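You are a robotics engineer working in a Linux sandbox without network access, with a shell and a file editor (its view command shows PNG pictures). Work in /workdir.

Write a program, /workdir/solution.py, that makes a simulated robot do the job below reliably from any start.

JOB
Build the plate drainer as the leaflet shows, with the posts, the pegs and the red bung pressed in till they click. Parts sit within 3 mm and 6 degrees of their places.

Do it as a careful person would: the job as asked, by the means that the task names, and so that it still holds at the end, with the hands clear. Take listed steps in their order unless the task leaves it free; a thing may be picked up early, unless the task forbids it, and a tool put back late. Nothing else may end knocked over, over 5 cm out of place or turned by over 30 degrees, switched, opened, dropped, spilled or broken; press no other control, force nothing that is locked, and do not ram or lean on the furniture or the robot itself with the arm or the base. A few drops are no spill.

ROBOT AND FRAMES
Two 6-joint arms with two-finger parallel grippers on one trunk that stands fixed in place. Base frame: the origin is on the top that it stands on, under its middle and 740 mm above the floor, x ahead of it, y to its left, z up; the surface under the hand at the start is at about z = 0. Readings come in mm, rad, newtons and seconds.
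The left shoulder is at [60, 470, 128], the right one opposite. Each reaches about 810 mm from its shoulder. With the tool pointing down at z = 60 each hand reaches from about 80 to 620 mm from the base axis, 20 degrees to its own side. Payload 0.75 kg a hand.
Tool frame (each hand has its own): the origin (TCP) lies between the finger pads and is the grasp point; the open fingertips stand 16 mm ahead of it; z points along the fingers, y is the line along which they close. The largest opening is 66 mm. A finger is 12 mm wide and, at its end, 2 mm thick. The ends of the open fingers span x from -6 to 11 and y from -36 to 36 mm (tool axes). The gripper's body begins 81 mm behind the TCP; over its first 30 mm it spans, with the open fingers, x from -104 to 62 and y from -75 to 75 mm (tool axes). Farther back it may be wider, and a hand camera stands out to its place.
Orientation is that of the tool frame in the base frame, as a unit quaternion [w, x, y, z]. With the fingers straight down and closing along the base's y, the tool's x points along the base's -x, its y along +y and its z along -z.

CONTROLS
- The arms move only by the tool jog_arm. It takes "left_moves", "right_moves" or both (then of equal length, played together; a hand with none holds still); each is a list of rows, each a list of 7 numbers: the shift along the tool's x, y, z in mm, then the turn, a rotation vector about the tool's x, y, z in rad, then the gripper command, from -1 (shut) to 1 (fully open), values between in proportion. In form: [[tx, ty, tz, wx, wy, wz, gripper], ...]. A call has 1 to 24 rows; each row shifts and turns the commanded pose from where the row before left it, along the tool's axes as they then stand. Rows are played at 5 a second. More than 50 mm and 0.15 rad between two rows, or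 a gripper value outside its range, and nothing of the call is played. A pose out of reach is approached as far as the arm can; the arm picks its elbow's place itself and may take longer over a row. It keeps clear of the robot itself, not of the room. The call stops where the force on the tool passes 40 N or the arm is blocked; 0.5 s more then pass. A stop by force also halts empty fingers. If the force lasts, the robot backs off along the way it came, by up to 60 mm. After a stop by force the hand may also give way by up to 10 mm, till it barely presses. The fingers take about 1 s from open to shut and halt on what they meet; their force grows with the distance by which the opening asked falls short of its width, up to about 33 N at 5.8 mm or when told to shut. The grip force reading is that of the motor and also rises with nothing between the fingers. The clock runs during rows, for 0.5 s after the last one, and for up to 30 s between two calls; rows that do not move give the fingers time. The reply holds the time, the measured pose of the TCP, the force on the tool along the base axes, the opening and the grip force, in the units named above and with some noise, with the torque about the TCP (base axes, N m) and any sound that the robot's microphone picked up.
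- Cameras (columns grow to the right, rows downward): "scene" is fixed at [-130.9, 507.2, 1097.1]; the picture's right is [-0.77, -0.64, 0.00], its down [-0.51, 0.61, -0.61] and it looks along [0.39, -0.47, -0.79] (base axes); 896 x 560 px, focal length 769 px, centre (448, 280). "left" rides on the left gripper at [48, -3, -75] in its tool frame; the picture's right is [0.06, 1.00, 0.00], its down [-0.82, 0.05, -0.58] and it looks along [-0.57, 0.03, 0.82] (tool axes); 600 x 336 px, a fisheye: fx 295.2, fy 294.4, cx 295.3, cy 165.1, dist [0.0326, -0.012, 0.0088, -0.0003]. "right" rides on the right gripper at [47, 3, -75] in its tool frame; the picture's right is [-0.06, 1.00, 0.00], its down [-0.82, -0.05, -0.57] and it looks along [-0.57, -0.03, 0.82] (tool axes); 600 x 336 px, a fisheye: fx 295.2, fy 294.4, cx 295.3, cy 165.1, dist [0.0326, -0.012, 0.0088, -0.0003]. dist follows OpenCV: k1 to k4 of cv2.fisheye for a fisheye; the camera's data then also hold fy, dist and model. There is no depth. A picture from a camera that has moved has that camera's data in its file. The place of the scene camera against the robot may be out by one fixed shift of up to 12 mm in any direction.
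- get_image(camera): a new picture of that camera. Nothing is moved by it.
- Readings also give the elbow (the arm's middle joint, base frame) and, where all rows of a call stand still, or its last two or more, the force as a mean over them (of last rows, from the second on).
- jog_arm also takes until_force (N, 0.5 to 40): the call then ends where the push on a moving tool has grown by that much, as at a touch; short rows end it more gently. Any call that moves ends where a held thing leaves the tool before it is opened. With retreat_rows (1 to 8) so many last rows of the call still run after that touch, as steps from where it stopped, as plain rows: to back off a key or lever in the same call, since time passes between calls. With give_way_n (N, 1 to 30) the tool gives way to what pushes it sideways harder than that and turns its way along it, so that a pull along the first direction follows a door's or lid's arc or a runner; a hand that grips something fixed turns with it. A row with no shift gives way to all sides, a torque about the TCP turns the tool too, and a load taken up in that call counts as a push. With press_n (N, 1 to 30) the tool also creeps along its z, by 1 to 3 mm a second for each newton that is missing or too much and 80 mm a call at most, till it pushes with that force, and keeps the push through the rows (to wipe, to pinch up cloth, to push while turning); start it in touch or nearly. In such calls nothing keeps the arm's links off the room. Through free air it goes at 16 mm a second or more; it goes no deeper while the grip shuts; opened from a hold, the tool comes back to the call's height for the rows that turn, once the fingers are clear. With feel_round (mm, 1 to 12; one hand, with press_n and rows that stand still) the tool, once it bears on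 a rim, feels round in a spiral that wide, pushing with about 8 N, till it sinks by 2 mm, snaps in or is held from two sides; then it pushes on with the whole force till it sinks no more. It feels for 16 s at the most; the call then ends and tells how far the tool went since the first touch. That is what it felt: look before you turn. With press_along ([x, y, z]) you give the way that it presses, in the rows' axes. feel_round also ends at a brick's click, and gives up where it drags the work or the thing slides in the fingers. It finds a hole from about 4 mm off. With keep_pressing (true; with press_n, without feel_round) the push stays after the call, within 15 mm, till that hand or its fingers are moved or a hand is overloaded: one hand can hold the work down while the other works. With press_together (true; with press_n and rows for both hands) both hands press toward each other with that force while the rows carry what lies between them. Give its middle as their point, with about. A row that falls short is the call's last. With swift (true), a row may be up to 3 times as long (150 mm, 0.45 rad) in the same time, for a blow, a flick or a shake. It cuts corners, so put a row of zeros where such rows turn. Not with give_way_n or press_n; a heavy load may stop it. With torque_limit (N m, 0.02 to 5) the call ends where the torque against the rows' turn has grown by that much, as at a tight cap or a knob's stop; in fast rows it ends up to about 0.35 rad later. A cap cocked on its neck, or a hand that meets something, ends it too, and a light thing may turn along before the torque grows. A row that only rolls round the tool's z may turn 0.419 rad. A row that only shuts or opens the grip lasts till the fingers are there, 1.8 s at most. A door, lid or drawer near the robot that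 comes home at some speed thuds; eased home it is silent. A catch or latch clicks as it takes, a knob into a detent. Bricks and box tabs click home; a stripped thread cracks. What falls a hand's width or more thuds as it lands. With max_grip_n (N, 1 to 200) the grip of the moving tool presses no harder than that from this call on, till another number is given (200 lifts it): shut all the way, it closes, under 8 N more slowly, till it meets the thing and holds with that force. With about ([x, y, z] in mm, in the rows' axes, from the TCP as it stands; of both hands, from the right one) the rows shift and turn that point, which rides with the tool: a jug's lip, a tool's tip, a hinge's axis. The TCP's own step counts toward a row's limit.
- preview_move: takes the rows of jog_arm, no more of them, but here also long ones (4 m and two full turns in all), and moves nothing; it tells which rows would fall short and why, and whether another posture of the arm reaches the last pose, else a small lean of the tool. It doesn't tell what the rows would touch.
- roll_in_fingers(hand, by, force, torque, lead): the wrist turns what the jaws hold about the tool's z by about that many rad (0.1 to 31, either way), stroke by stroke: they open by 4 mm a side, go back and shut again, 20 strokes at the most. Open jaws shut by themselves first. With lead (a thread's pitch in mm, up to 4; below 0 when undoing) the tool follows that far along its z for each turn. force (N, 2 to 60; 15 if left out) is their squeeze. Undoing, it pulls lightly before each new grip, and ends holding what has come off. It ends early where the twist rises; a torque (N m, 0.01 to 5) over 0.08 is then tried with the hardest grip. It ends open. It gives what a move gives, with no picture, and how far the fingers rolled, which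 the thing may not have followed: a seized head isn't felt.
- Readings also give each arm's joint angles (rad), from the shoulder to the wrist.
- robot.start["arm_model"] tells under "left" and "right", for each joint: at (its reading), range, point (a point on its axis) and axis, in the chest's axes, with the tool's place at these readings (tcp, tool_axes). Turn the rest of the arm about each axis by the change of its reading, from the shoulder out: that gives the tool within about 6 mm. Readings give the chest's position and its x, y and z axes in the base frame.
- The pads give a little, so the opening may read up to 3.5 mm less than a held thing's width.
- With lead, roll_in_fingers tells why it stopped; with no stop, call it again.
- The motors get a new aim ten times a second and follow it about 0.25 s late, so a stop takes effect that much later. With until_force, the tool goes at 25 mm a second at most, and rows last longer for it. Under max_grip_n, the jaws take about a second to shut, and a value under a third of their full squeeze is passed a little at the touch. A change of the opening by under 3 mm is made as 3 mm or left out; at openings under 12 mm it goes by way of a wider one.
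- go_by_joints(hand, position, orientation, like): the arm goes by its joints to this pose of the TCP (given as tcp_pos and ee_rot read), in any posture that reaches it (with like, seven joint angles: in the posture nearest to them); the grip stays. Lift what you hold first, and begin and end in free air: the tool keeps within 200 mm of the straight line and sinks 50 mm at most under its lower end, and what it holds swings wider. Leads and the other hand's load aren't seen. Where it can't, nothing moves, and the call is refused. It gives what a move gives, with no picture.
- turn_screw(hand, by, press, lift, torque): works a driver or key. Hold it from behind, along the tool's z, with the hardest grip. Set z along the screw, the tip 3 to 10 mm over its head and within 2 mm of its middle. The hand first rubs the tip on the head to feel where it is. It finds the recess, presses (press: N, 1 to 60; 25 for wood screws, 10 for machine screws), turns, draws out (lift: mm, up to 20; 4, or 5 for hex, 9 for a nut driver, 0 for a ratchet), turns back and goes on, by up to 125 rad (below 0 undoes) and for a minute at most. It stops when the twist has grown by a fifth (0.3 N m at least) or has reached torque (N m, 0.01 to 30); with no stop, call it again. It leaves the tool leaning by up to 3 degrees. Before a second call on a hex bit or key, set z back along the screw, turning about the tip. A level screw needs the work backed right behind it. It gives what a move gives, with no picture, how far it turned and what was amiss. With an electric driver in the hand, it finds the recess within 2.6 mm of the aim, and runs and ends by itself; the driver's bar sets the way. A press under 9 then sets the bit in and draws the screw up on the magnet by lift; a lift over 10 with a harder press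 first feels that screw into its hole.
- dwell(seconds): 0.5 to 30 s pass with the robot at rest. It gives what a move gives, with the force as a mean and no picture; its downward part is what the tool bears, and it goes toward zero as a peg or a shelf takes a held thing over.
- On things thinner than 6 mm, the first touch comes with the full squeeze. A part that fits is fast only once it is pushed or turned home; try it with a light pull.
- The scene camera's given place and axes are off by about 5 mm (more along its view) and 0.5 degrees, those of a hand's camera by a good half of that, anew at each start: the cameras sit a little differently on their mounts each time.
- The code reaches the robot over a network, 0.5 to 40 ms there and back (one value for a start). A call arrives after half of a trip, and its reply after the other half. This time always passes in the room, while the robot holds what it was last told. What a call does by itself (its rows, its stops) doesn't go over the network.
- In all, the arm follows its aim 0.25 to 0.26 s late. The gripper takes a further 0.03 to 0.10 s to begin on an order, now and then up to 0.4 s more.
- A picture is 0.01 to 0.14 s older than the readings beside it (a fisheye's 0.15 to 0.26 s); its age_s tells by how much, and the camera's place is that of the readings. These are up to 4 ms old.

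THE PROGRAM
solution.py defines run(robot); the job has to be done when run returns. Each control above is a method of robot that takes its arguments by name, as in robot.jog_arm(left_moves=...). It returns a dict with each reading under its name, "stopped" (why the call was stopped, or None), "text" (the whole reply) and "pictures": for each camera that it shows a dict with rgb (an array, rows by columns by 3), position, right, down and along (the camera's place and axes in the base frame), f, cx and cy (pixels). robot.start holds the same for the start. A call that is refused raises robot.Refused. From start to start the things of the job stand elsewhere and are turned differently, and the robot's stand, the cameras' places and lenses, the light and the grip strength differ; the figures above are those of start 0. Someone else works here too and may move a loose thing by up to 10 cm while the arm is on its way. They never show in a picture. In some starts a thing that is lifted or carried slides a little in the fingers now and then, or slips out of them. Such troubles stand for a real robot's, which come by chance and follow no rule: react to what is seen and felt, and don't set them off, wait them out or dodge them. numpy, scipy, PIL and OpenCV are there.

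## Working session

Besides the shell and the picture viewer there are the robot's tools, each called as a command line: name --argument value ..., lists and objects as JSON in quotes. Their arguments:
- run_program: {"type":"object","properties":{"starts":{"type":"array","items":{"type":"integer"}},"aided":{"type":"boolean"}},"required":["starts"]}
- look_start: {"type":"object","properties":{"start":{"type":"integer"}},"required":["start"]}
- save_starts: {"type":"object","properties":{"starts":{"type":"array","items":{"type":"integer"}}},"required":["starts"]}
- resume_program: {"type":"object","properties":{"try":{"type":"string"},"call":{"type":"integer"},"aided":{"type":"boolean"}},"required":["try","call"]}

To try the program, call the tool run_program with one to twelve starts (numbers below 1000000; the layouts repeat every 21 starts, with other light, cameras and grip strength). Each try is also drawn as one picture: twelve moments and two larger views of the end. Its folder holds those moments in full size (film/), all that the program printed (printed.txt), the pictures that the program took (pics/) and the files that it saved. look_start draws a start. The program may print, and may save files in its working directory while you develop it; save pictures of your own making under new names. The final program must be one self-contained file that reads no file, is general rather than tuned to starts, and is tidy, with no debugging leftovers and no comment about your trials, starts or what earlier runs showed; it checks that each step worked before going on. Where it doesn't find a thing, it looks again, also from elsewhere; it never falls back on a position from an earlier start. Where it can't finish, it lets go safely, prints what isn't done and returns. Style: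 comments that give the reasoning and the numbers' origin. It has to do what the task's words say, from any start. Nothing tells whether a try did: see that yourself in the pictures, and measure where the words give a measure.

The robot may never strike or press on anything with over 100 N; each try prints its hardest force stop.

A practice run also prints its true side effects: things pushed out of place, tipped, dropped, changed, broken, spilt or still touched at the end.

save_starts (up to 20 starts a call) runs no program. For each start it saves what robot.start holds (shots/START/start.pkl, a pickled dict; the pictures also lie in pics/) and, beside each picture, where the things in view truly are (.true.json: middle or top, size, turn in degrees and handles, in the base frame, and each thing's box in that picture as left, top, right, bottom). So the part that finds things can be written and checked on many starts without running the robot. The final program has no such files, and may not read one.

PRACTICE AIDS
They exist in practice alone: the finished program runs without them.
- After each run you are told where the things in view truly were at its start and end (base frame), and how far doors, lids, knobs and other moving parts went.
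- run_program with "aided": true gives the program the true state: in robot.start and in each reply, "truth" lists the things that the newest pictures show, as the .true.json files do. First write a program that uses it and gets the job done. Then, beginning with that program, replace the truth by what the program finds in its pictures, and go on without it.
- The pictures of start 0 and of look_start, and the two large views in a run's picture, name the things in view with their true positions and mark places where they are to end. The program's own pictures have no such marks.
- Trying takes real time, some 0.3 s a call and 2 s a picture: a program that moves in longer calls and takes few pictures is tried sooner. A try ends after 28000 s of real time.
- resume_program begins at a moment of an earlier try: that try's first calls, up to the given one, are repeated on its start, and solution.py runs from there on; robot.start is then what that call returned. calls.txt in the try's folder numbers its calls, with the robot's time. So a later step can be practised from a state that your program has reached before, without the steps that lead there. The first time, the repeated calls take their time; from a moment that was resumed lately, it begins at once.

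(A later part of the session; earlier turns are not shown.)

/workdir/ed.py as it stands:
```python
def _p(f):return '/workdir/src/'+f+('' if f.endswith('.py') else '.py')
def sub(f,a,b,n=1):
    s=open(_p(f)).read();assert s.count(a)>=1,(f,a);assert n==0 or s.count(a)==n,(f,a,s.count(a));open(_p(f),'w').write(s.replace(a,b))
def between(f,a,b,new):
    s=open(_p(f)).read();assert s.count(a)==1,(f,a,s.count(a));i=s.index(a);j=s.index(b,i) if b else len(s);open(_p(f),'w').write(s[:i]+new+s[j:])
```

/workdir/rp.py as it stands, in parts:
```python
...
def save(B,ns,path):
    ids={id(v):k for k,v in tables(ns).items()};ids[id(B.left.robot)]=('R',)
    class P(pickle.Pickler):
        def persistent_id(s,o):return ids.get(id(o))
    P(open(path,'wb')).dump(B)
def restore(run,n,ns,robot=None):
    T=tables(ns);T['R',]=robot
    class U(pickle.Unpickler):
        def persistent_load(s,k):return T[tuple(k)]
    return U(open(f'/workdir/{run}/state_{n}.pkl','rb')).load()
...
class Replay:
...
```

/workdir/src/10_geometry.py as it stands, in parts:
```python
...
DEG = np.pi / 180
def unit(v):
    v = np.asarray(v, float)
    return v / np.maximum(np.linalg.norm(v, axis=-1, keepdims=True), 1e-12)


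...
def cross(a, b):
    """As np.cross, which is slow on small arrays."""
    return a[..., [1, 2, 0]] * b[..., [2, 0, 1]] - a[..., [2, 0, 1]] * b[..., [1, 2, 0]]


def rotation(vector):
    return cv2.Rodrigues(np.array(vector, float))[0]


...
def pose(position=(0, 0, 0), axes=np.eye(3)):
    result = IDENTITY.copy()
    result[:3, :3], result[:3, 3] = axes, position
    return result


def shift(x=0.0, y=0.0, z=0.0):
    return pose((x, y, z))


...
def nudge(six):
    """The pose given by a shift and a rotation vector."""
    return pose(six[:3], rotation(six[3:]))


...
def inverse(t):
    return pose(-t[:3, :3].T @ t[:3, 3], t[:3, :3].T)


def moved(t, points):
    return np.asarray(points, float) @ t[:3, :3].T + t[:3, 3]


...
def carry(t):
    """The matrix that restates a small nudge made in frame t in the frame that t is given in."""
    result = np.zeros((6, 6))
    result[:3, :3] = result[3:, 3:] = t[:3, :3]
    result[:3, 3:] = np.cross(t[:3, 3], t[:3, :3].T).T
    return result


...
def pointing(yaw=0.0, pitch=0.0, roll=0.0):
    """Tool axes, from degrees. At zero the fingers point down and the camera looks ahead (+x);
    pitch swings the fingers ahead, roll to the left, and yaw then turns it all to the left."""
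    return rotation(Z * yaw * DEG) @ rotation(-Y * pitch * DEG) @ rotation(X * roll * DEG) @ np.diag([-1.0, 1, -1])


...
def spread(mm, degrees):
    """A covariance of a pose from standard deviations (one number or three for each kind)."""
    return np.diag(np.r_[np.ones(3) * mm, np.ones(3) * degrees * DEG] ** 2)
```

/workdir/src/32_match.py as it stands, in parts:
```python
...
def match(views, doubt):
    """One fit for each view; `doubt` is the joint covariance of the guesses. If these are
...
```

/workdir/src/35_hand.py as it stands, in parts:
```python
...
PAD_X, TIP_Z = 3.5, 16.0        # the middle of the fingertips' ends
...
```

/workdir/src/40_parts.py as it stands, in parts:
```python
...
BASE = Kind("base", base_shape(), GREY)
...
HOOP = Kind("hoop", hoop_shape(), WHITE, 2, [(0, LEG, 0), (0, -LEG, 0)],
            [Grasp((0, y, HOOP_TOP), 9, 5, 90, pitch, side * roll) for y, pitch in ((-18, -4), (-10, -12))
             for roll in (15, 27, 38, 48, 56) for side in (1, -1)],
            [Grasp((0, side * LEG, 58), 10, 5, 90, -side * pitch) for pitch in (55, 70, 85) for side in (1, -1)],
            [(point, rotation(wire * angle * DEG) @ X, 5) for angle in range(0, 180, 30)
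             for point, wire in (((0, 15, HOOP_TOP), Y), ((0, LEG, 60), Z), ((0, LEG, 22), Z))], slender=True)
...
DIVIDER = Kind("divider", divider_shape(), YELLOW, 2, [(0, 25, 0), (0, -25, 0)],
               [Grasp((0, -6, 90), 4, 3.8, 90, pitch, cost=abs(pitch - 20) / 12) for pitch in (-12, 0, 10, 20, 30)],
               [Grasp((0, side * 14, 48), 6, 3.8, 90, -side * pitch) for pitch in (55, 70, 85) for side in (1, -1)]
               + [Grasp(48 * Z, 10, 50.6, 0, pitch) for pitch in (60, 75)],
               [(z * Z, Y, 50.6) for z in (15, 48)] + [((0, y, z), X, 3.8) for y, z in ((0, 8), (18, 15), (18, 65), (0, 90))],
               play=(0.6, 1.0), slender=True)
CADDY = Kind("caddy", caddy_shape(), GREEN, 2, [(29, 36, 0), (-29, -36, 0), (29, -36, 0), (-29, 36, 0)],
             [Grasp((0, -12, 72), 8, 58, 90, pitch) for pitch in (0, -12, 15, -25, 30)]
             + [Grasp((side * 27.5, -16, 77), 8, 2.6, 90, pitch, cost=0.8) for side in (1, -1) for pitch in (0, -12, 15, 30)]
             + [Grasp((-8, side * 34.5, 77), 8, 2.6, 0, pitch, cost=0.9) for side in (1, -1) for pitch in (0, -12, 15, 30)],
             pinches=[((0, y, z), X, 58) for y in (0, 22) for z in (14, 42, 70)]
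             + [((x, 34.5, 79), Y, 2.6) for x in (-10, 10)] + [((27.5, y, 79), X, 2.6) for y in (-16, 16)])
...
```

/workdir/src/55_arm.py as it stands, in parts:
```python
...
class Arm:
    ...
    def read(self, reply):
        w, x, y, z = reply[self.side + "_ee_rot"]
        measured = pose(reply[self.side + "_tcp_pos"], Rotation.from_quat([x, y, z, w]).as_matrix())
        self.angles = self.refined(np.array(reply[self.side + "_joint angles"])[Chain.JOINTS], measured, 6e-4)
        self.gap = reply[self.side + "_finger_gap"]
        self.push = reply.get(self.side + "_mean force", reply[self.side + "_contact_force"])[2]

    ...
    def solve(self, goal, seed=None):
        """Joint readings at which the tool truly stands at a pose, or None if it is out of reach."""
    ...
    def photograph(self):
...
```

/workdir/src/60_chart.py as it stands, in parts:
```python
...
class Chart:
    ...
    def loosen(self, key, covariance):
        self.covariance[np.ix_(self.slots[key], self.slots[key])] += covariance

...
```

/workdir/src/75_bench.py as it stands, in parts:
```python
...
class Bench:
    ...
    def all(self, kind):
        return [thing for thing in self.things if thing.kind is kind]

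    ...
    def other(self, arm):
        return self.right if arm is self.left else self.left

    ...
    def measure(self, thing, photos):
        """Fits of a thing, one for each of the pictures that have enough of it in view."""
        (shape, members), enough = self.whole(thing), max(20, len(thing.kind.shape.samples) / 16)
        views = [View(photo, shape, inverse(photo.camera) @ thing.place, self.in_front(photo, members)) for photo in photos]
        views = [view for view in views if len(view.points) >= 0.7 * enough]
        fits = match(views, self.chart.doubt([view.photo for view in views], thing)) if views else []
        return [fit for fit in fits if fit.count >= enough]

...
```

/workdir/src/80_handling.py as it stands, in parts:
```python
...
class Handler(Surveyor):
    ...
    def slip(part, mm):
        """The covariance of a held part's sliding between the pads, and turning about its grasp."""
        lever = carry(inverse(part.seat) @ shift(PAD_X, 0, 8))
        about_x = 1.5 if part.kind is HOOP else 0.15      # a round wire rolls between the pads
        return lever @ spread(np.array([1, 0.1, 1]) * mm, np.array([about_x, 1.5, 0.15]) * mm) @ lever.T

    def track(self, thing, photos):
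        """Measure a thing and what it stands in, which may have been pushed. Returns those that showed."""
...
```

View /workdir/v/a.png

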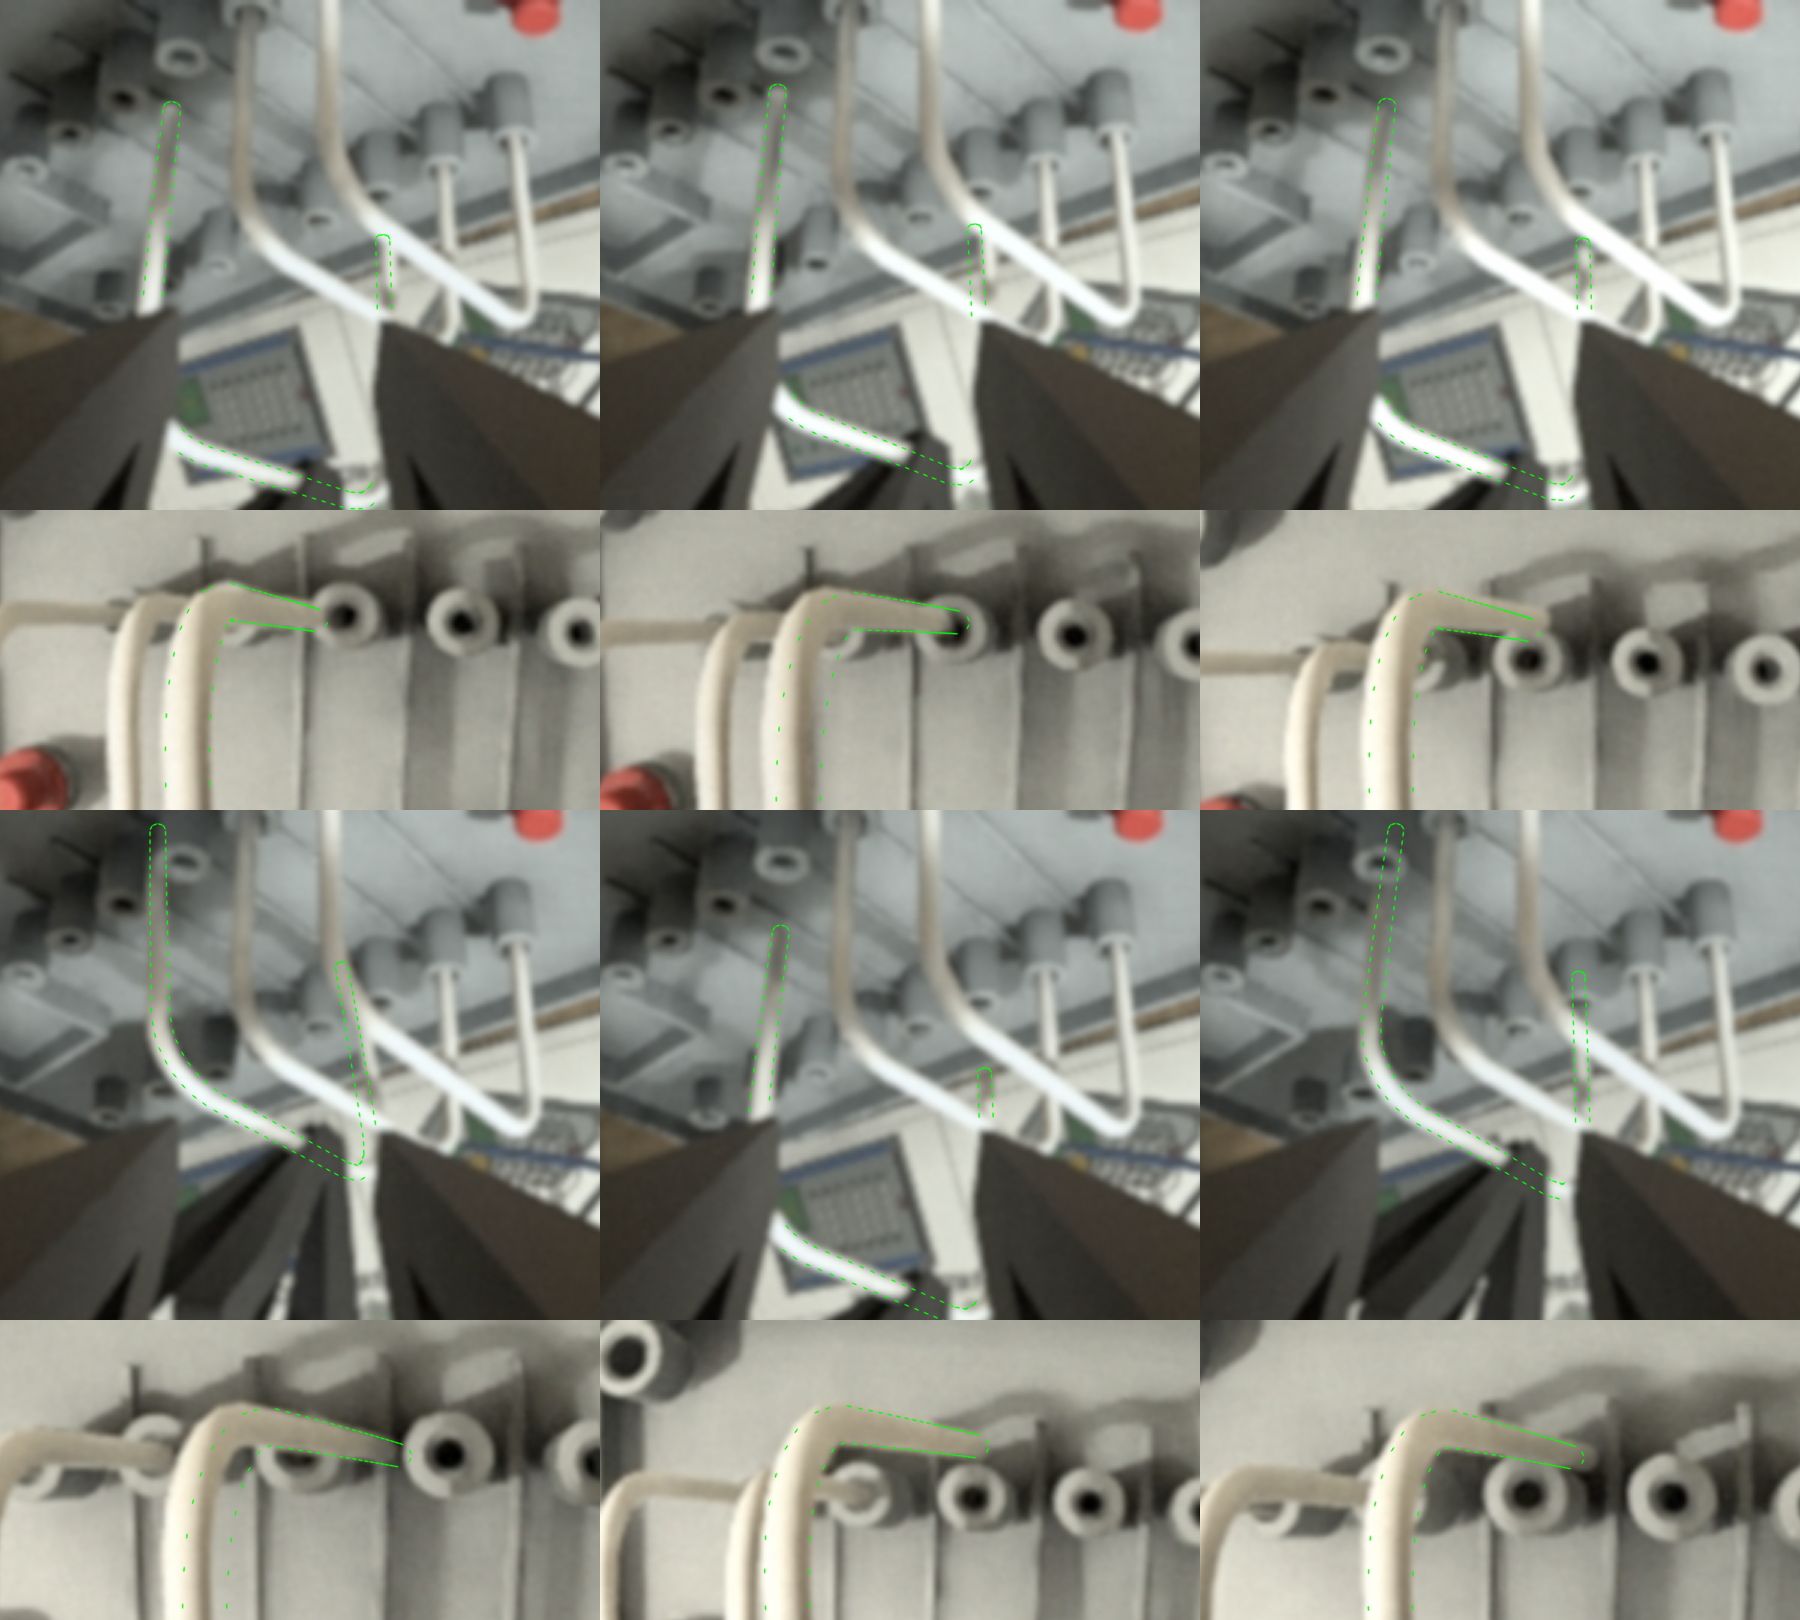

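```bash
cd /workdir; df -h /workdir | tail -1; du -sh runs; cat > ds.py <<'E'
"""ds.py RUN: saves the state before each pair of line-up pictures"""
import re,sys,subprocess
run=sys.argv[1];L=open(run+'/trace.txt').read().split('\n');ns=[]
for i,l in enumerate(L):
    if l.startswith('< watch'):
        m=next((re.match(r'\s+\[(\d+)\]',x) for x in L[i+1:i+6] if re.match(r'\s+\[(\d+)\]',x)),None)
        if m:ns.append(m[1])
subprocess.run(['python3','rp.py',run,*ns],stdout=subprocess.DEVNULL)
E
sed -i "s/    P(open(path,'wb')).dump(B)/    keep=[a.last_photo for a in B.arms]\n    for a in B.arms:a.last_photo=None\n    P(open(path,'wb')).dump(B)\n    for a,p in zip(B.arms,keep):a.last_photo=p/" rp.py
rm -f runs/*/state_*.pkl
time (ls -d runs/017* | xargs -P 2 -n 1 python3 ds.py); ls runs/017*/state_* | wc -l
```

```text
/dev/vda        252G  5.5G   76G   7% /
3.7G	runs
144
real	5m15.987s
user	9m15.764s
sys	0m14.264s
```

```bash
cd /workdir; cat > t21.py <<'E'
import dv,rp,re
from dv import *
def cases(pat):
    for f in sorted(glob.glob(f'runs/{pat}/state_*.pkl'),key=lambda f:(f.split('/')[1],int(re.findall(r'\d+',f)[-1]))):
        run=os.path.dirname(f);n=int(re.findall(r'\d+',f)[-1])
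        if run not in RP:RP[run]=rp.Replay('/workdir/'+run)
        R=RP[run];R.i=n-1;B=rp.restore(run,n,vars(dv),R)
        part=[t for t in B.things if t.holder in B.arms][0];arm=part.holder
        photos=[B.other(arm).photograph(),arm.photograph()]
        for p,k in zip(photos,(n,n+1)):p.number=k
        yield run,n,B,part,photos
import os;RP={}
if __name__=='__main__':
  out=[]
  for run,n,B,part,photos in cases('017*'):
    B.track(B.all(CADDY if part.kind is DIVIDER else BASE)[0],photos);C=B.chart.covariance.copy();r=[]
    for extra in(spread(0,0),spread(.7,2)):
        B.chart.covariance=C.copy();L=carry(inverse(part.seat)@shift(PAD_X,0,8));B.chart.loosen(part,B.slip(part,1)+L@extra@L.T)
        fs=B.measure(part,photos);e=np.linalg.solve(L,fs[-1].astray+fs[-1].step)
        r.append((sum(f.merit for f in fs),e*(1,1,1,57,57,57),moved(nudge(fs[-1].astray+fs[-1].step),part.kind.tips)))
    out.append((part.kind.name,run[-2:],n,part.holder.side[0],round(r[0][0],1),round(r[1][0]-r[0][0],1),r[1][1].round(1),abs(r[1][2]-r[0][2])[:,:2].max().round(1)))
  for o in sorted(out,key=lambda o:o[0]):
    if o[0] in('hoop','divider'):print(*o)
  for k in dict.fromkeys(o[0] for o in out):
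    a=np.array([o[6] for o in out if o[0]==k]);print(k,len(a),'mean',a.mean(0),'sd',a.std(0),'gain',np.mean([o[5] for o in out if o[0]==k]).round(1))
E
python3 t21.py
```

```text
divider 76 483 r 19.4 -0.2 [-0.6  0.   0.7 -0.3  0.7 -0.5] 0.2
divider 79 487 r 14.7 0.2 [-0.7 -0.  -0.5  0.2  0.6 -0.3] 0.3
divider 79 528 r 25.3 -0.1 [-0.7 -0.   0.7  0.3  0.1  0. ] 0.3
divider 80 499 r 19.3 -0.0 [-1.6  0.  -1.   0.  -0.4 -0.1] 0.0
divider 82 541 r 15.6 0.5 [ 1.8  0.1 -1.5 -0.5 -0.4 -0.6] 0.4
divider 83 546 r 24.9 -0.6 [ 0.6  0.1 -0.8 -0.1  0.9 -0.4] 0.2
divider 85 460 r 26.1 0.1 [ 5.4  0.2  0.3  0.1  1.7 -0.9] 0.2
divider 86 484 r 16.7 0.2 [-2.1 -0.1 -1.  -0.1  1.  -0.2] 0.0
hoop 76 108 r 14.9 0.2 [-0.4  0.  -1.  -0.3 -0.6  0.7] 0.2
hoop 76 143 r 14.7 -0.1 [ 3.   0.  -0.6 -0.7  0.1  0.8] 0.2
hoop 76 179 r 22.7 0.9 [ 2.6 -0.   0.8  1.9  0.   1.4] 0.2
hoop 76 212 r 14.7 0.2 [1.3 0.2 0.7 3.6 3.2 2.1] 0.6
hoop 76 250 r 18.9 0.8 [ 3.1  0.1  0.4 -1.4 -0.5  1.9] 0.7
hoop 76 300 r 14.5 4.1 [ 1.6  0.3  0.8 -2.2  0.5  2.8] 4.0
hoop 79 109 r 20.0 -0.1 [-2.   0.   0.   0.7  0.2  1.2] 0.1
hoop 79 145 r 18.3 -0.0 [ 0.3 -0.1  0.3  0.4  0.   0.8] 0.1
hoop 79 180 r 23.1 0.7 [ 0.1  0.2 -0.1  0.2  0.1  1.7] 0.1
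hoop 79 214 r 21.4 0.2 [0.1 0.2 0.3 1.5 0.1 2.3] 0.5
hoop 79 278 r 26.0 3.6 [ 0.2  0.3 -0.4  0.4  0.   2.7] 1.3
hoop 79 313 r 28.2 0.9 [2.1 0.4 2.1 0.6 3.6 2.8] 0.6
hoop 80 107 r 30.1 0.2 [-0.1 -0.2 -0.7 -0.2 -0.4 -1.1] 0.1
hoop 80 143 r 22.5 0.5 [-0.7 -0.   0.1 -0.4 -0.2  0.9] 0.1
hoop 80 179 r 32.5 0.3 [-0.5  0.   0.9  0.7  0.2  1.5] 0.1
hoop 80 214 r 28.1 0.1 [0.8 0.1 1.4 2.  0.3 2.2] 0.3
hoop 80 253 r 28.5 -0.4 [ 1.1  0.2  0.2 -1.7 -0.   2.2] 0.3
hoop 80 288 r 28.5 3.1 [-0.1  0.2  1.7 -0.   0.6  2.7] 1.0
hoop 82 109 r 17.9 -0.3 [ 0.  -0.   0.1 -0.4 -0.   0.8] 0.1
hoop 82 147 r 18.8 0.7 [ 0.3 -0.4 -0.3  3.   0.6 -2.3] 1.1
hoop 82 188 r 26.6 2.9 [ 0.9  0.4 -0.5  2.1 -3.  -1.1] 1.4
hoop 82 222 r 18.8 0.6 [-0.6  0.1 -1.3 -1.2 -0.1  1.6] 0.2
hoop 82 256 r 20.0 -0.0 [2.2 0.2 2.2 1.8 0.6 2.4] 0.5
hoop 82 294 r 15.1 4.6 [0.2 0.1 1.6 1.3 0.5 2.7] 2.5
hoop 82 333 r 14.0 1.9 [1.6 0.  1.2 0.6 0.6 2.7] 1.9
hoop 82 379 r 27.1 2.6 [-0.5 -0.1 -0.5  2.9 -1.6  1.7] 1.6
hoop 83 170 r 25.0 -0.2 [-0.1 -0.1 -0.4  0.8  0.5 -0.9] 0.2
hoop 83 205 r 17.8 0.2 [ 0.2 -0.1  2.1  0.3 -0.1  0.8] 0.3
hoop 83 245 r 31.0 0.4 [ 0.6  0.1  1.7  0.5 -0.2  1.5] 0.4
hoop 83 280 r 19.5 3.4 [ 1.2 -0.1  5.8  2.2 -1.3  1. ] 1.5
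hoop 83 319 r 19.5 0.1 [-0.2  0.2  0.3  0.3 -0.   0.5] 0.1
hoop 83 353 r 22.5 1.2 [1.7 0.3 2.1 2.  0.4 2.4] 1.3
hoop 83 393 r 22.0 2.4 [ 2.2  0.7 -1.3 -2.   0.7  2.6] 0.8
hoop 84 105 r 16.6 0.4 [ 1.  -0.2 -2.5 -1.2  0.2  0.8] 0.1
hoop 84 139 r 19.3 -2.5 [ 1.1 -0.  -2.1  0.3 -0.5  0.1] 1.2
hoop 84 175 r 16.4 3.8 [-0.8 -0.2 -0.  -0.1 -0.6 -2.9] 1.7
hoop 85 106 r 24.6 -0.2 [ 0.3 -0.  -1.   1.5  0.3 -0.6] 0.1
hoop 85 143 r 16.4 -0.1 [ 0.5 -0.1  0.7 -0.3  0.3  0.9] 0.1
hoop 85 179 r 17.4 2.3 [1.4 0.1 1.4 1.4 0.2 1. ] 1.0
hoop 85 214 r 21.0 0.4 [ 1.5  0.3 -1.  -1.   0.4  1.7] 1.1
hoop 85 251 r 11.1 5.7 [3.1 0.1 0.2 0.4 0.4 2. ] 5.3
hoop 85 293 r 26.9 3.6 [ 0.   0.2  1.  -0.   0.3  2.6] 1.4
hoop 86 104 r 24.7 0.3 [-0.5 -0.   0.4  0.5  0.3  1.1] 0.1
hoop 86 139 r 24.7 1.0 [-1.1 -0.2 -0.9  0.6 -0.  -3. ] 1.1
hoop 86 203 r 26.1 0.4 [-0.   0.1  0.   0.5 -0.2  1.4] 0.4
hoop 86 238 r 26.8 1.0 [ 0.5  0.1  0.3  0.3 -0.3  2. ] 0.6
hoop 86 272 r 28.8 1.5 [2.6 0.1 0.7 0.4 0.5 2.4] 1.4
hoop 86 309 r 31.0 1.6 [1.9 0.2 0.2 0.3 0.4 3. ] 2.0
bung 9 mean [-0.02  0.03  0.36  0.01 -0.99  0.01] sd [0.75 0.12 1.3  0.53 0.46 0.19] gain 0.0
hoop 48 mean [0.7  0.08 0.36 0.48 0.14 1.22] sd [1.16 0.19 1.33 1.25 0.93 1.45] gain 1.1
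peg 15 mean [-0.24 -0.1  -0.37  0.01 -0.08  0.02] sd [0.85 0.14 0.48 0.44 0.38 0.05] gain -0.0
caddy 7 mean [-0.33  0.   -0.71  0.23  0.1   0.23] sd [0.39 0.08 0.61 0.27 0.15 0.18] gain 0.2
divider 8 mean [ 0.26  0.04 -0.39 -0.05  0.53 -0.38] sd [2.25 0.09 0.79 0.24 0.68 0.27] gain 0.0
post 28 mean [-0.51 -0.07  0.09  0.23 -0.19 -0.02] sd [0.89 0.08 1.72 0.34 0.31 0.11] gain 0.3
long rail 14 mean [-0.3  -0.12 -0.84  0.46 -0.09 -0.01] sd [0.96 0.1  0.7  0.67 0.23 0.19] gain 0.2
short rail 15 mean [ 0.18 -0.16 -0.67  0.01 -0.21 -0.07] sd [0.72 0.19 0.99 0.45 1.32 0.32] gain -0.1
```

```bash
cd /workdir; cat > e.py <<'E'
from ed import *
between('10_geometry','def pointing','def tilt','''def pointing(yaw=0.0, pitch=0.0, roll=0.0):
    """Tool axes, from degrees. At zero the fingers point down and the camera looks ahead (+x). Pitch
    swings the fingers ahead, roll then to the left (so the pads stay along x), and yaw turns it all."""
    return rotation(Z * yaw * DEG) @ rotation(X * roll * DEG) @ rotation(-Y * pitch * DEG) @ np.diag([-1.0, 1, -1])


''')
E
python3 e.py; cat > t22.py <<'E'
from t21 import *
out=[]
for run,n,B,part,photos in cases('017*'):
    if part.kind is HOOP:
        bar=part.seat[:3,1];want=unit(bar*(1,0,1));L=shift(PAD_X,0,7);part.seat=L@pose(axes=rotation(np.cross(bar,want)))@inverse(L)@part.seat
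    B.track(B.all(CADDY if part.kind is DIVIDER else BASE)[0],photos);C=B.chart.covariance.copy();r=[]
    for mm in(1,5,10):
        B.chart.covariance=C.copy();B.chart.loosen(part,B.slip(part,mm))
        fs=B.measure(part,photos);r.append((sum(f.merit for f in fs),moved(nudge(fs[0].astray+fs[0].step),part.kind.tips),[round(float(f.support),2) for f in fs]))
    out.append((part.kind.name,run[-2:],n,round(r[0][0],1),r[0][2],*[(round(float(x[0]-r[0][0]),1),float(abs(x[1]-r[0][1])[:,:2].max().round(1)),x[2]) for x in r[1:]]))
for o in sorted(out,key=lambda o:o[0]):
    if o[5][0]>1 or o[6][0]>2.5 or min(o[4])<.5:print(*o)
for k in dict.fromkeys(o[0] for o in out):
    print(k,np.percentile([o[4][0] for o in out if o[0]==k],[0,10,50]),np.percentile([o[4][-1] for o in out if o[0]==k],[0,10,50]))
E
python3 t22.py
```

```text
hoop 76 212 14.9 [0.49, 0.67] (0.0, 0.1, [0.49, 0.67]) (0.1, 0.1, [0.49, 0.68])
hoop 82 147 19.7 [0.69, 0.69] (1.5, 0.2, [0.66, 0.73]) (-0.1, 0.1, [0.69, 0.68])
hoop 83 280 19.7 [0.65, 0.65] (3.7, 1.8, [0.7, 0.69]) (3.8, 1.8, [0.7, 0.69])
peg 76 370 6.4 [0.69, 0.48] (0.1, 0.2, [0.71, 0.48]) (-0.1, 0.1, [0.71, 0.47])
peg 82 416 6.2 [0.64, 0.49] (0.4, 0.1, [0.64, 0.51]) (0.1, 0.2, [0.65, 0.49])
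peg 83 431 9.8 [0.74, 0.46] (-0.1, 0.4, [0.74, 0.45]) (-0.2, 0.6, [0.73, 0.46])
peg 85 327 2.1 [0.47] (-0.1, 0.0, [0.47]) (0.4, 0.2, [0.49])
peg 85 331 4.7 [0.74, 0.41] (0.4, 0.6, [0.73, 0.43]) (0.8, 0.8, [0.74, 0.45])
post 76 597 4.5 [0.38, 0.51] (8.7, 2.8, [0.54, 0.7]) (8.8, 3.2, [0.55, 0.69])
post 83 687 9.2 [0.45, 0.68] (-0.2, 0.0, [0.44, 0.68]) (0.0, 0.0, [0.45, 0.68])
bung [0.59 0.61 0.66] [0.53 0.55 0.63]
hoop [0.49 0.6  0.7 ] [0.59 0.65 0.71]
peg [0.47 0.57 0.69] [0.41 0.46 0.58]
caddy [0.55 0.57 0.77] [0.72 0.73 0.79]
divider [0.73 0.75 0.82] [0.53 0.55 0.68]
post [0.38 0.53 0.61] [0.51 0.62 0.7 ]
long rail [0.52 0.61 0.67] [0.6  0.62 0.69]
short rail [0.54 0.54 0.58] [0.53 0.58 0.66]
```

```bash
cd /workdir; ls; wc -l src/*; cat build.sh; cat src/75_bench.py
```

```text
__pycache__
an1.py
an10.py
an11.py
an12.py
an2.py
an3.py
an4.py
an5.py
an6.py
an7.py
an8.py
an9.py
b0.pkl
b1.pkl
b2.pkl
build.sh
drop.py
ds.py
dv.py
e.py
e1.py
e2.py
e3.py
ed.py
fake.py
fr.pkl
geo.py
hs.py
jl.py
k0.pkl
kin0.py
lay.py
lg.py
lib0.py
lw.py
m1.py
m2.py
m3.py
m4.py
m5.py
mdl.py
mont.py
none.py
old
ov.py
pics
pm.py
prep.py
prof.py
rec.py
rp.py
rq.py
runs
shots
skip.py
solution.py
src
st.py
start0
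t1.py
t10.py
t11.py
t12.py
t13.py
t2.py
t20.py
t21.py
t22.py
t3.py
t4.py
t5.py
t6.py
t7.py
t8.py
t9.py
tr.py
v
views.pkl
x0.py
x1.py
x2.py
x3.py
x3b.py
xt.py
    16 src/00_head.py
   101 src/10_geometry.py
   189 src/20_shape.py
   218 src/30_photo.py
   105 src/32_match.py
    40 src/35_hand.py
   274 src/40_parts.py
   334 src/55_arm.py
   116 src/60_chart.py
   138 src/70_space.py
   113 src/75_bench.py
   228 src/77_survey.py
   354 src/80_handling.py
   149 src/85_passing.py
    95 src/90_job.py
  2470 total
#!/bin/bash
# usage: build.sh [experiment file]; without it the final program is built
cd /workdir
if [ -n "$1" ]; then cat src/*.py rec.py "$@" > solution.py; else cat src/*.py > solution.py; fi
python3 -m py_compile solution.py
# ---------------------------------------------------------------------------------------------
# The bench: both arms, the things found so far, and looking at them.
# ---------------------------------------------------------------------------------------------

class Bench:
    # The line of sight, in the camera's frame, through the middle of the band above the fingers.
    SIGHT = unit((0, -0.3, 1))

    def __init__(self, robot):
        self.left, self.right = self.arms = Arm(robot, "left"), Arm(robot, "right")
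        self.chart, self.things = Chart(self.arms), [Thing(TRUNK, np.eye(4))]

    def add(self, kind, seat, doubt, holder=None):
        thing = Thing(kind, seat, holder)
        self.things.append(thing)
        self.chart.enter(thing, doubt)
        return thing

    @property
    def known(self):
        return [thing for thing in self.things if not thing.root.lost]

    def all(self, kind):
        return [thing for thing in self.things if thing.kind is kind]

    def contents(self, holder):
        return [thing for thing in self.things if thing.holder is holder]

    def other(self, arm):
        return self.right if arm is self.left else self.left

    def load(self, arm):
        return load(max(arm.gap, arm.opening), *self.contents(arm))

    def space(self, arm, *skip, other_angles=None, other_gap=None):
        other = self.other(arm)
        # A holder that is lost can't be far, so its last place is still kept clear of.
        things = [thing for thing in self.things if thing not in skip and thing.holder is not arm
                  and (not thing.root.lost or self.contents(thing.root))]
        angles = other.angles if other_angles is None else other_angles
        return Space(arm, things, other.balls(angles, load(other_gap or other.gap)))

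    def travel(self, arm, goal):
        """Go to a posture, round whatever is in the way."""
        for want, speed in ((FAR, 200), (FAR / 2, 60)) if arm.ease(goal) > -0.09 else ():
            route = self.space(arm).route(goal, self.load(arm), want)
            if route:
                return arm.follow(route, speed)
        raise Trouble(f"the {arm.side} arm finds no free way")

    def parking(self, arm):
        """A posture high on an arm's own side, out of the other's way."""
        side = 1 if arm is self.left else -1
        return arm.solve(pose((290, side * 370, 270), pointing(-side * 25)))

    def park(self, arm):
        if effort(arm.angles, self.parking(arm)) > 0.1:
            self.travel(arm, self.parking(arm))

    def viewpoints(self, arm, target, distance, pitches=(-10, 10, 28, 45), rolls=(0,), berth=0.0):
        """Postures from which a point is in plain view, the nearest first."""
        space, in_hand, options = self.space(arm), self.load(arm) if self.contents(arm) else load(OPEN), []
        for yaw, pitch, roll in product(range(-180, 180, 20), pitches, rolls):
            axes = pointing(yaw, pitch, roll)
            tool = pose(target - axes @ moved(arm.mount, self.SIGHT * distance), axes)
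            rough = arm.posture(tool)
            if arm.ease(rough) > 0:
                options.append((effort(arm.angles, rough) + strain(rough) + abs(pitch - 10) / 100, tool, rough))
        for _, tool, rough in sorted(options, key=lambda option: option[0]):
            angles = arm.solve(tool, rough)
            if arm.ease(angles) > 0 and space.clearance(angles, in_hand, FAR + 4) > FAR + 3:
                if space.between(arm.balls(angles, in_hand), space.other_arm) > berth:
                    yield angles

    def look_from(self, arm, postures):
        """Go to one of the first few postures, and there open an empty hand out of its camera's way."""
        for angles in islice(postures, 3):
            with suppress(Trouble):
                self.travel(arm, angles)
                if arm.opening < OPEN and not self.contents(arm):
                    arm.open_to(OPEN)
                return True
        return False

    def whole(self, thing):
        """A thing's shape with all that is fast in it, and the things that this stands for."""
        shape, members = thing.kind.shape, [member for member in self.contents(thing) if member.fast]
        for member in members:
            shape = shape.plus(member.kind.shape, member.seat)
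        return shape, [thing] + members

    def in_front(self, photo, members):
        """Everything else that may hide edges in a picture, the other arm included."""
        back, other, body = inverse(photo.camera), self.other(photo.arm), Shape()
        balls = other.balls(other.angles, load(other.gap))
        body.bars = np.c_[balls[:, :3] - balls[:, 3:] * Z, balls[:, :3] + balls[:, 3:] * Z, balls[:, 3] + 1]
        return [(body, back)] + [(thing.kind.shape, back @ thing.place) for thing in self.known if thing not in members]

    def measure(self, thing, photos):
        """Fits of a thing, one for each of the pictures that have enough of it in view."""
        (shape, members), enough = self.whole(thing), max(20, len(thing.kind.shape.samples) / 16)
        views = [View(photo, shape, inverse(photo.camera) @ thing.place, self.in_front(photo, members)) for photo in photos]
        views = [view for view in views if len(view.points) >= 0.7 * enough]
        fits = match(views, self.chart.doubt([view.photo for view in views], thing)) if views else []
        return [fit for fit in fits if fit.count >= enough]

    def accept(self, thing, fits, least):
        """Correct the chart by those fits that have so much support. Returns {photo: whether it showed the thing}."""
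        return {fit.photo: fit.support >= least and self.chart.absorb(thing, fit) for fit in fits}

    def see(self, thing, photo, least=0.5):
        return any(self.accept(thing, self.measure(thing, [photo]), least).values())
```

```bash
cd /workdir; cat src/32_match.py src/60_chart.py
```

```text
# ---------------------------------------------------------------------------------------------
# Matching a shape to the edges in one or more pictures. One picture leaves some directions
# open, in which a stray edge is easily taken for the right one; a second picture rules that out.
# ---------------------------------------------------------------------------------------------

class View:
    """A shape as it should show in a picture: at a guessed pose, maybe behind other (shape, pose) pairs."""

    def __init__(self, photo, shape, guess, others=()):
        self.photo, self.shape, self.guess, self.others = photo, shape, guess, others
        self.points, self.pixels, self.normals, self.cues = photo.edges(shape, guess, others)

    def scorer(self, margin):
        """A function that tells, for many nudges at once, how near each of some points comes to an edge."""
        photo, some = self.photo, np.random.default_rng(0).permutation(len(self.points))[:160]
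        cues, directions = self.cues[some], np.round(np.arctan2(*self.normals[some, ::-1].T) * 6 / np.pi).astype(int) % 12
        low, high = np.clip([self.pixels.min(0) - margin, self.pixels.max(0) + margin], 0, photo.size).astype(int) // 2
        layers = {cue: photo.edge_layers(low, high, cue) for cue in set(cues)}
        pairs, which = np.unique(np.c_[cues, directions], axis=0, return_inverse=True)
        clear = photo.clear[::2, ::2][low[1]:high[1], low[0]:high[0]]
        maps = {blur: np.array([photo.nearness(layers[cue][i], blur) for cue, i in pairs]) * clear for blur in (1, 2, 3)}

        def nearness(nudges, blur):
            turns = self.guess[:3, :3] @ Rotation.from_rotvec(nudges[:, 3:]).as_matrix()
            rows, columns = photo.cells(turns, moved(self.guess, nudges[:, :3]), self.points[some], 2, low, high)
            return maps[blur][which.ravel(), rows, columns]

        return nearness


class Fit:
    """A view's shape near a pose, with the edges within `reach` px of its points."""

    def __init__(self, view, place, reach):
        self.photo, self.start, self.step = view.photo, place, np.zeros(6)
        points, pixels, normals, cues = self.photo.edges(view.shape, place, view.others)
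        self.count, self.rows = len(points), np.einsum("ni,nij->nj", normals, self.photo.slopes(place, points))
        self.where, self.clear = self.photo.crossings(pixels, normals, cues, reach)
        # Shade on a rounded edge shifts it by some 0.3 mm, which from close by is a pixel or more.
        self.shade = 0.3 * self.photo.focal[0] / np.linalg.norm(moved(place, points), axis=1)
        self.astray = six_of(inverse(view.guess) @ place)
        self.support = self.information = self.pull = None

    def pair(self, width):
        """Give each point the clearest edge within about `width` px, and sum up what these tell."""
        miss = self.where - (self.rows @ self.step)[:, None]
        weights = self.clear * np.exp(-0.5 * (miss / np.hypot(width, self.shade)[:, None]) ** 2)
        best = np.arange(self.count), weights.argmax(1)
        # Neighbouring points share their errors, so each counts as good to 1.1 px only.
        weighed = self.rows.T * weights[best] / (max(1.1, width) ** 2 + 2 * self.shade ** 2)
        self.information, self.pull = weighed @ self.rows, weighed @ self.where[best]
        self.support = weights[best].sum() / max(self.count, 1)

    @property
    def place(self):
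        return self.start @ nudge(self.step)

    @property
    def merit(self):
        """Log odds against chance, which gives a support of up to 0.35. Some six points count as one."""
        return 0.38 * self.count * (self.support - 0.35)


def settle(views, hold, nudges, reach):
    """Pull a shape onto the edges near it in all views, held by the inverse covariance of the guesses."""
    places = [view.guess @ nudge(six) for view, six in zip(views, nudges.reshape(-1, 6))]
    for span in (reach, 3.0, 2.5):
        fits = [Fit(view, place, span) for view, place in zip(views, places)]
        for width in np.geomspace(span * 0.6, max(0.6, span / 6), 6):
            for fit in fits:
                fit.pair(width)
            pull = np.concatenate([fit.pull for fit in fits]) - hold @ np.concatenate([fit.astray for fit in fits])
            steps = np.linalg.solve(block_diag(*(fit.information for fit in fits)) + hold, pull)
            for fit, step in zip(fits, steps.reshape(-1, 6)):
                fit.step = step
        places = [fit.place for fit in fits]
    return fits


def match(views, doubt):
    """One fit for each view; `doubt` is the joint covariance of the guesses. If these are
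    too unsure for the nearest edges to be trusted, random poses are scored first."""
    root, hold, still = np.linalg.cholesky(doubt), np.linalg.inv(doubt), np.zeros(len(doubt))
    slopes = block_diag(*(view.photo.slopes(view.guess, view.points).reshape(-1, 6) for view in views)) @ root
    sizes, ways = np.linalg.eigh(2 * slopes.T @ slopes / len(slopes))
    # The independent ways to err that matter, and by how many px each moves the shape.
    sizes, ways = np.sqrt(sizes[sizes > 0.25]), root @ ways[:, sizes > 0.25]
    if not (sizes > 2.5).any():
        return settle(views, hold, still, 6.0)
    scorers = [view.scorer(4 * np.linalg.norm(sizes) + 24) for view in views]

    def scores(draws, blur):
        nearness = [scorer(nudges, blur) for scorer, nudges in zip(scorers, np.hsplit(draws @ ways.T, len(views)))]
        return np.hstack(nearness).mean(1) - 0.002 * dots(draws, draws)

    def odds(fits):
        # The guess is mostly right, but things do get knocked: its errors have long tails.
        astray = np.concatenate([fit.astray + fit.step for fit in fits])
        return sum(fit.merit for fit in fits) - 6 * np.log1p(astray @ hold @ astray / 6)

    best = climb(1.2 * np.random.default_rng(0).normal(size=(4000, len(sizes))), scores, sizes,
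                 [(3, 0, 7.5, 25), (3, 4.0, 7.5, 15), (2, 2.5, 5, 8), (1, 1.5, 2.5, 5), (1, 0.8, 2.5, 3)])
    return max((settle(views, hold, nudges, 5.0) for nudges in [still, *best @ ways.T]), key=odds)

# ---------------------------------------------------------------------------------------------
# The chart: one Kalman filter for the errors of both arms and the places of all things.
# ---------------------------------------------------------------------------------------------

def flat(mm, degrees):
    """The covariance of a pose that stays on the table."""
    return spread((mm, mm, 0), (0, 0, degrees))


class Thing:
    """Its seat is its pose in the frame of what holds it: a hand, another thing or the table.

    A thing that is fast sits in its holder with so little play that the two are seen as one.
    """

    def __init__(self, kind, seat, holder=None):
        self.kind, self.seat, self.holder = kind, seat, holder
        self.lost = self.fast = self.taken = False

    @property
    def place(self):
        return self.seat if self.holder is None else self.holder.place @ self.seat

    @property
    def root(self):
        return self.holder.root if isinstance(self.holder, Thing) else self


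class Chart:
    # What the model of an arm leaves unexplained in one picture, taken at the wrist.
    ARM_NOISE = carry(shift(z=-100)) @ spread(0.3, 0.08) @ carry(shift(z=-100)).T

    def __init__(self, arms):
        self.slots, self.covariance = {}, np.zeros((0, 0))
        for arm in arms:
            self.enter(arm, np.diag(arm.ERRORS ** 2))

    def enter(self, key, covariance):
        """Start, or start again, the estimate for an arm or a thing."""
        if key not in self.slots:
            self.slots[key] = np.arange(len(covariance)) + len(self.covariance)
            self.covariance = np.pad(self.covariance, (0, len(covariance)))
        self.covariance[self.slots[key], :] = self.covariance[:, self.slots[key]] = 0
        self.loosen(key, covariance)

    def loosen(self, key, covariance):
        self.covariance[np.ix_(self.slots[key], self.slots[key])] += covariance

    def expect(self, photo, thing):
        """A thing's pose in the camera's frame, its slopes by the state, and the arms' own noise."""
        view = inverse(photo.camera) @ thing.place
        slopes, noise = np.zeros((6, len(self.covariance))), np.zeros((6, 6))
        link, within = thing, np.eye(4)
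        while isinstance(link, Thing):
            slopes[:, self.slots[link]] = carry(inverse(within))
            link, within = link.holder, link.seat @ within
        # A hand's camera sees what that hand holds whatever the arm's errors are.
        if link is not photo.arm:
            hands = [(photo.arm, photo.angles, -carry(inverse(photo.arm.mount @ view)))]
            hands += [(link, link.angles, carry(inverse(within)))] if link else []
            for arm, angles, lever in hands:
                slopes[:, self.slots[arm]] = lever @ arm.error_slopes(angles)
                noise += lever @ self.ARM_NOISE @ lever.T
        return view, slopes, noise + spread(0.02, 0.01)

    def doubt(self, photos, thing):
        """The joint covariance of the poses at which a thing should show in some pictures."""
        places, slopes, noises = zip(*(self.expect(photo, thing) for photo in photos))
        own = [noise + self.bias(thing.kind.shape, place) for noise, place in zip(noises, places)]
        return np.vstack(slopes) @ self.covariance @ np.vstack(slopes).T + block_diag(*own)

    def apply(self, step):
        for key, slot in self.slots.items():
            if isinstance(key, Thing):
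                key.seat = key.seat @ nudge(step[slot])
            else:
                key.errors = key.errors + step[slot]

    @staticmethod
    def bias(shape, place):
        """The error of a fit that no number of edge points averages out.

        Blur and shade make a thing seem some 0.4 mm larger or smaller all round, and so nearer
        or farther, or make one side seem so, which reads as a lean toward the camera.
        """
        sight = inverse(place)[:3, 3] - shape.middle
        share, along = 0.4 / shape.radius, np.outer(unit(sight), unit(sight))
        bias, lever = spread(0.1, 0.03), carry(shift(*shape.middle))
        bias[:3, :3] += share ** 2 * np.outer(sight, sight)
        bias[3:, 3:] += (1.5 * share) ** 2 * (np.eye(3) - along)
        return lever @ bias @ lever.T

    def absorb(self, thing, fit):
        """Update the chart by a fit. Returns False, changing nothing, if the two can't be squared."""
        error = np.linalg.inv(fit.information + np.linalg.inv(spread(300, 200))) + self.bias(thing.kind.shape, fit.place)
        before = {key: dict(vars(key)) for key in self.slots}
        step = np.zeros(len(self.covariance))
        for _ in range(3):
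            view, slopes, noise = self.expect(fit.photo, thing)
            news = six_of(inverse(view) @ fit.place) + slopes @ step
            trust = np.linalg.inv(slopes @ self.covariance @ slopes.T + noise + error)
            gain = self.covariance @ slopes.T @ trust
            change = gain @ news - step
            self.apply(change)
            step += change
            if abs(slopes @ change)[:3].max() < 1.5:
                break
        if news @ trust @ news > 60:
            for key, values in before.items():
                vars(key).update(values)
            return False
        self.covariance = self.covariance - np.einsum("ik,kj", gain, slopes @ self.covariance)
        self.covariance = (self.covariance + self.covariance.T) / 2
        return True
```

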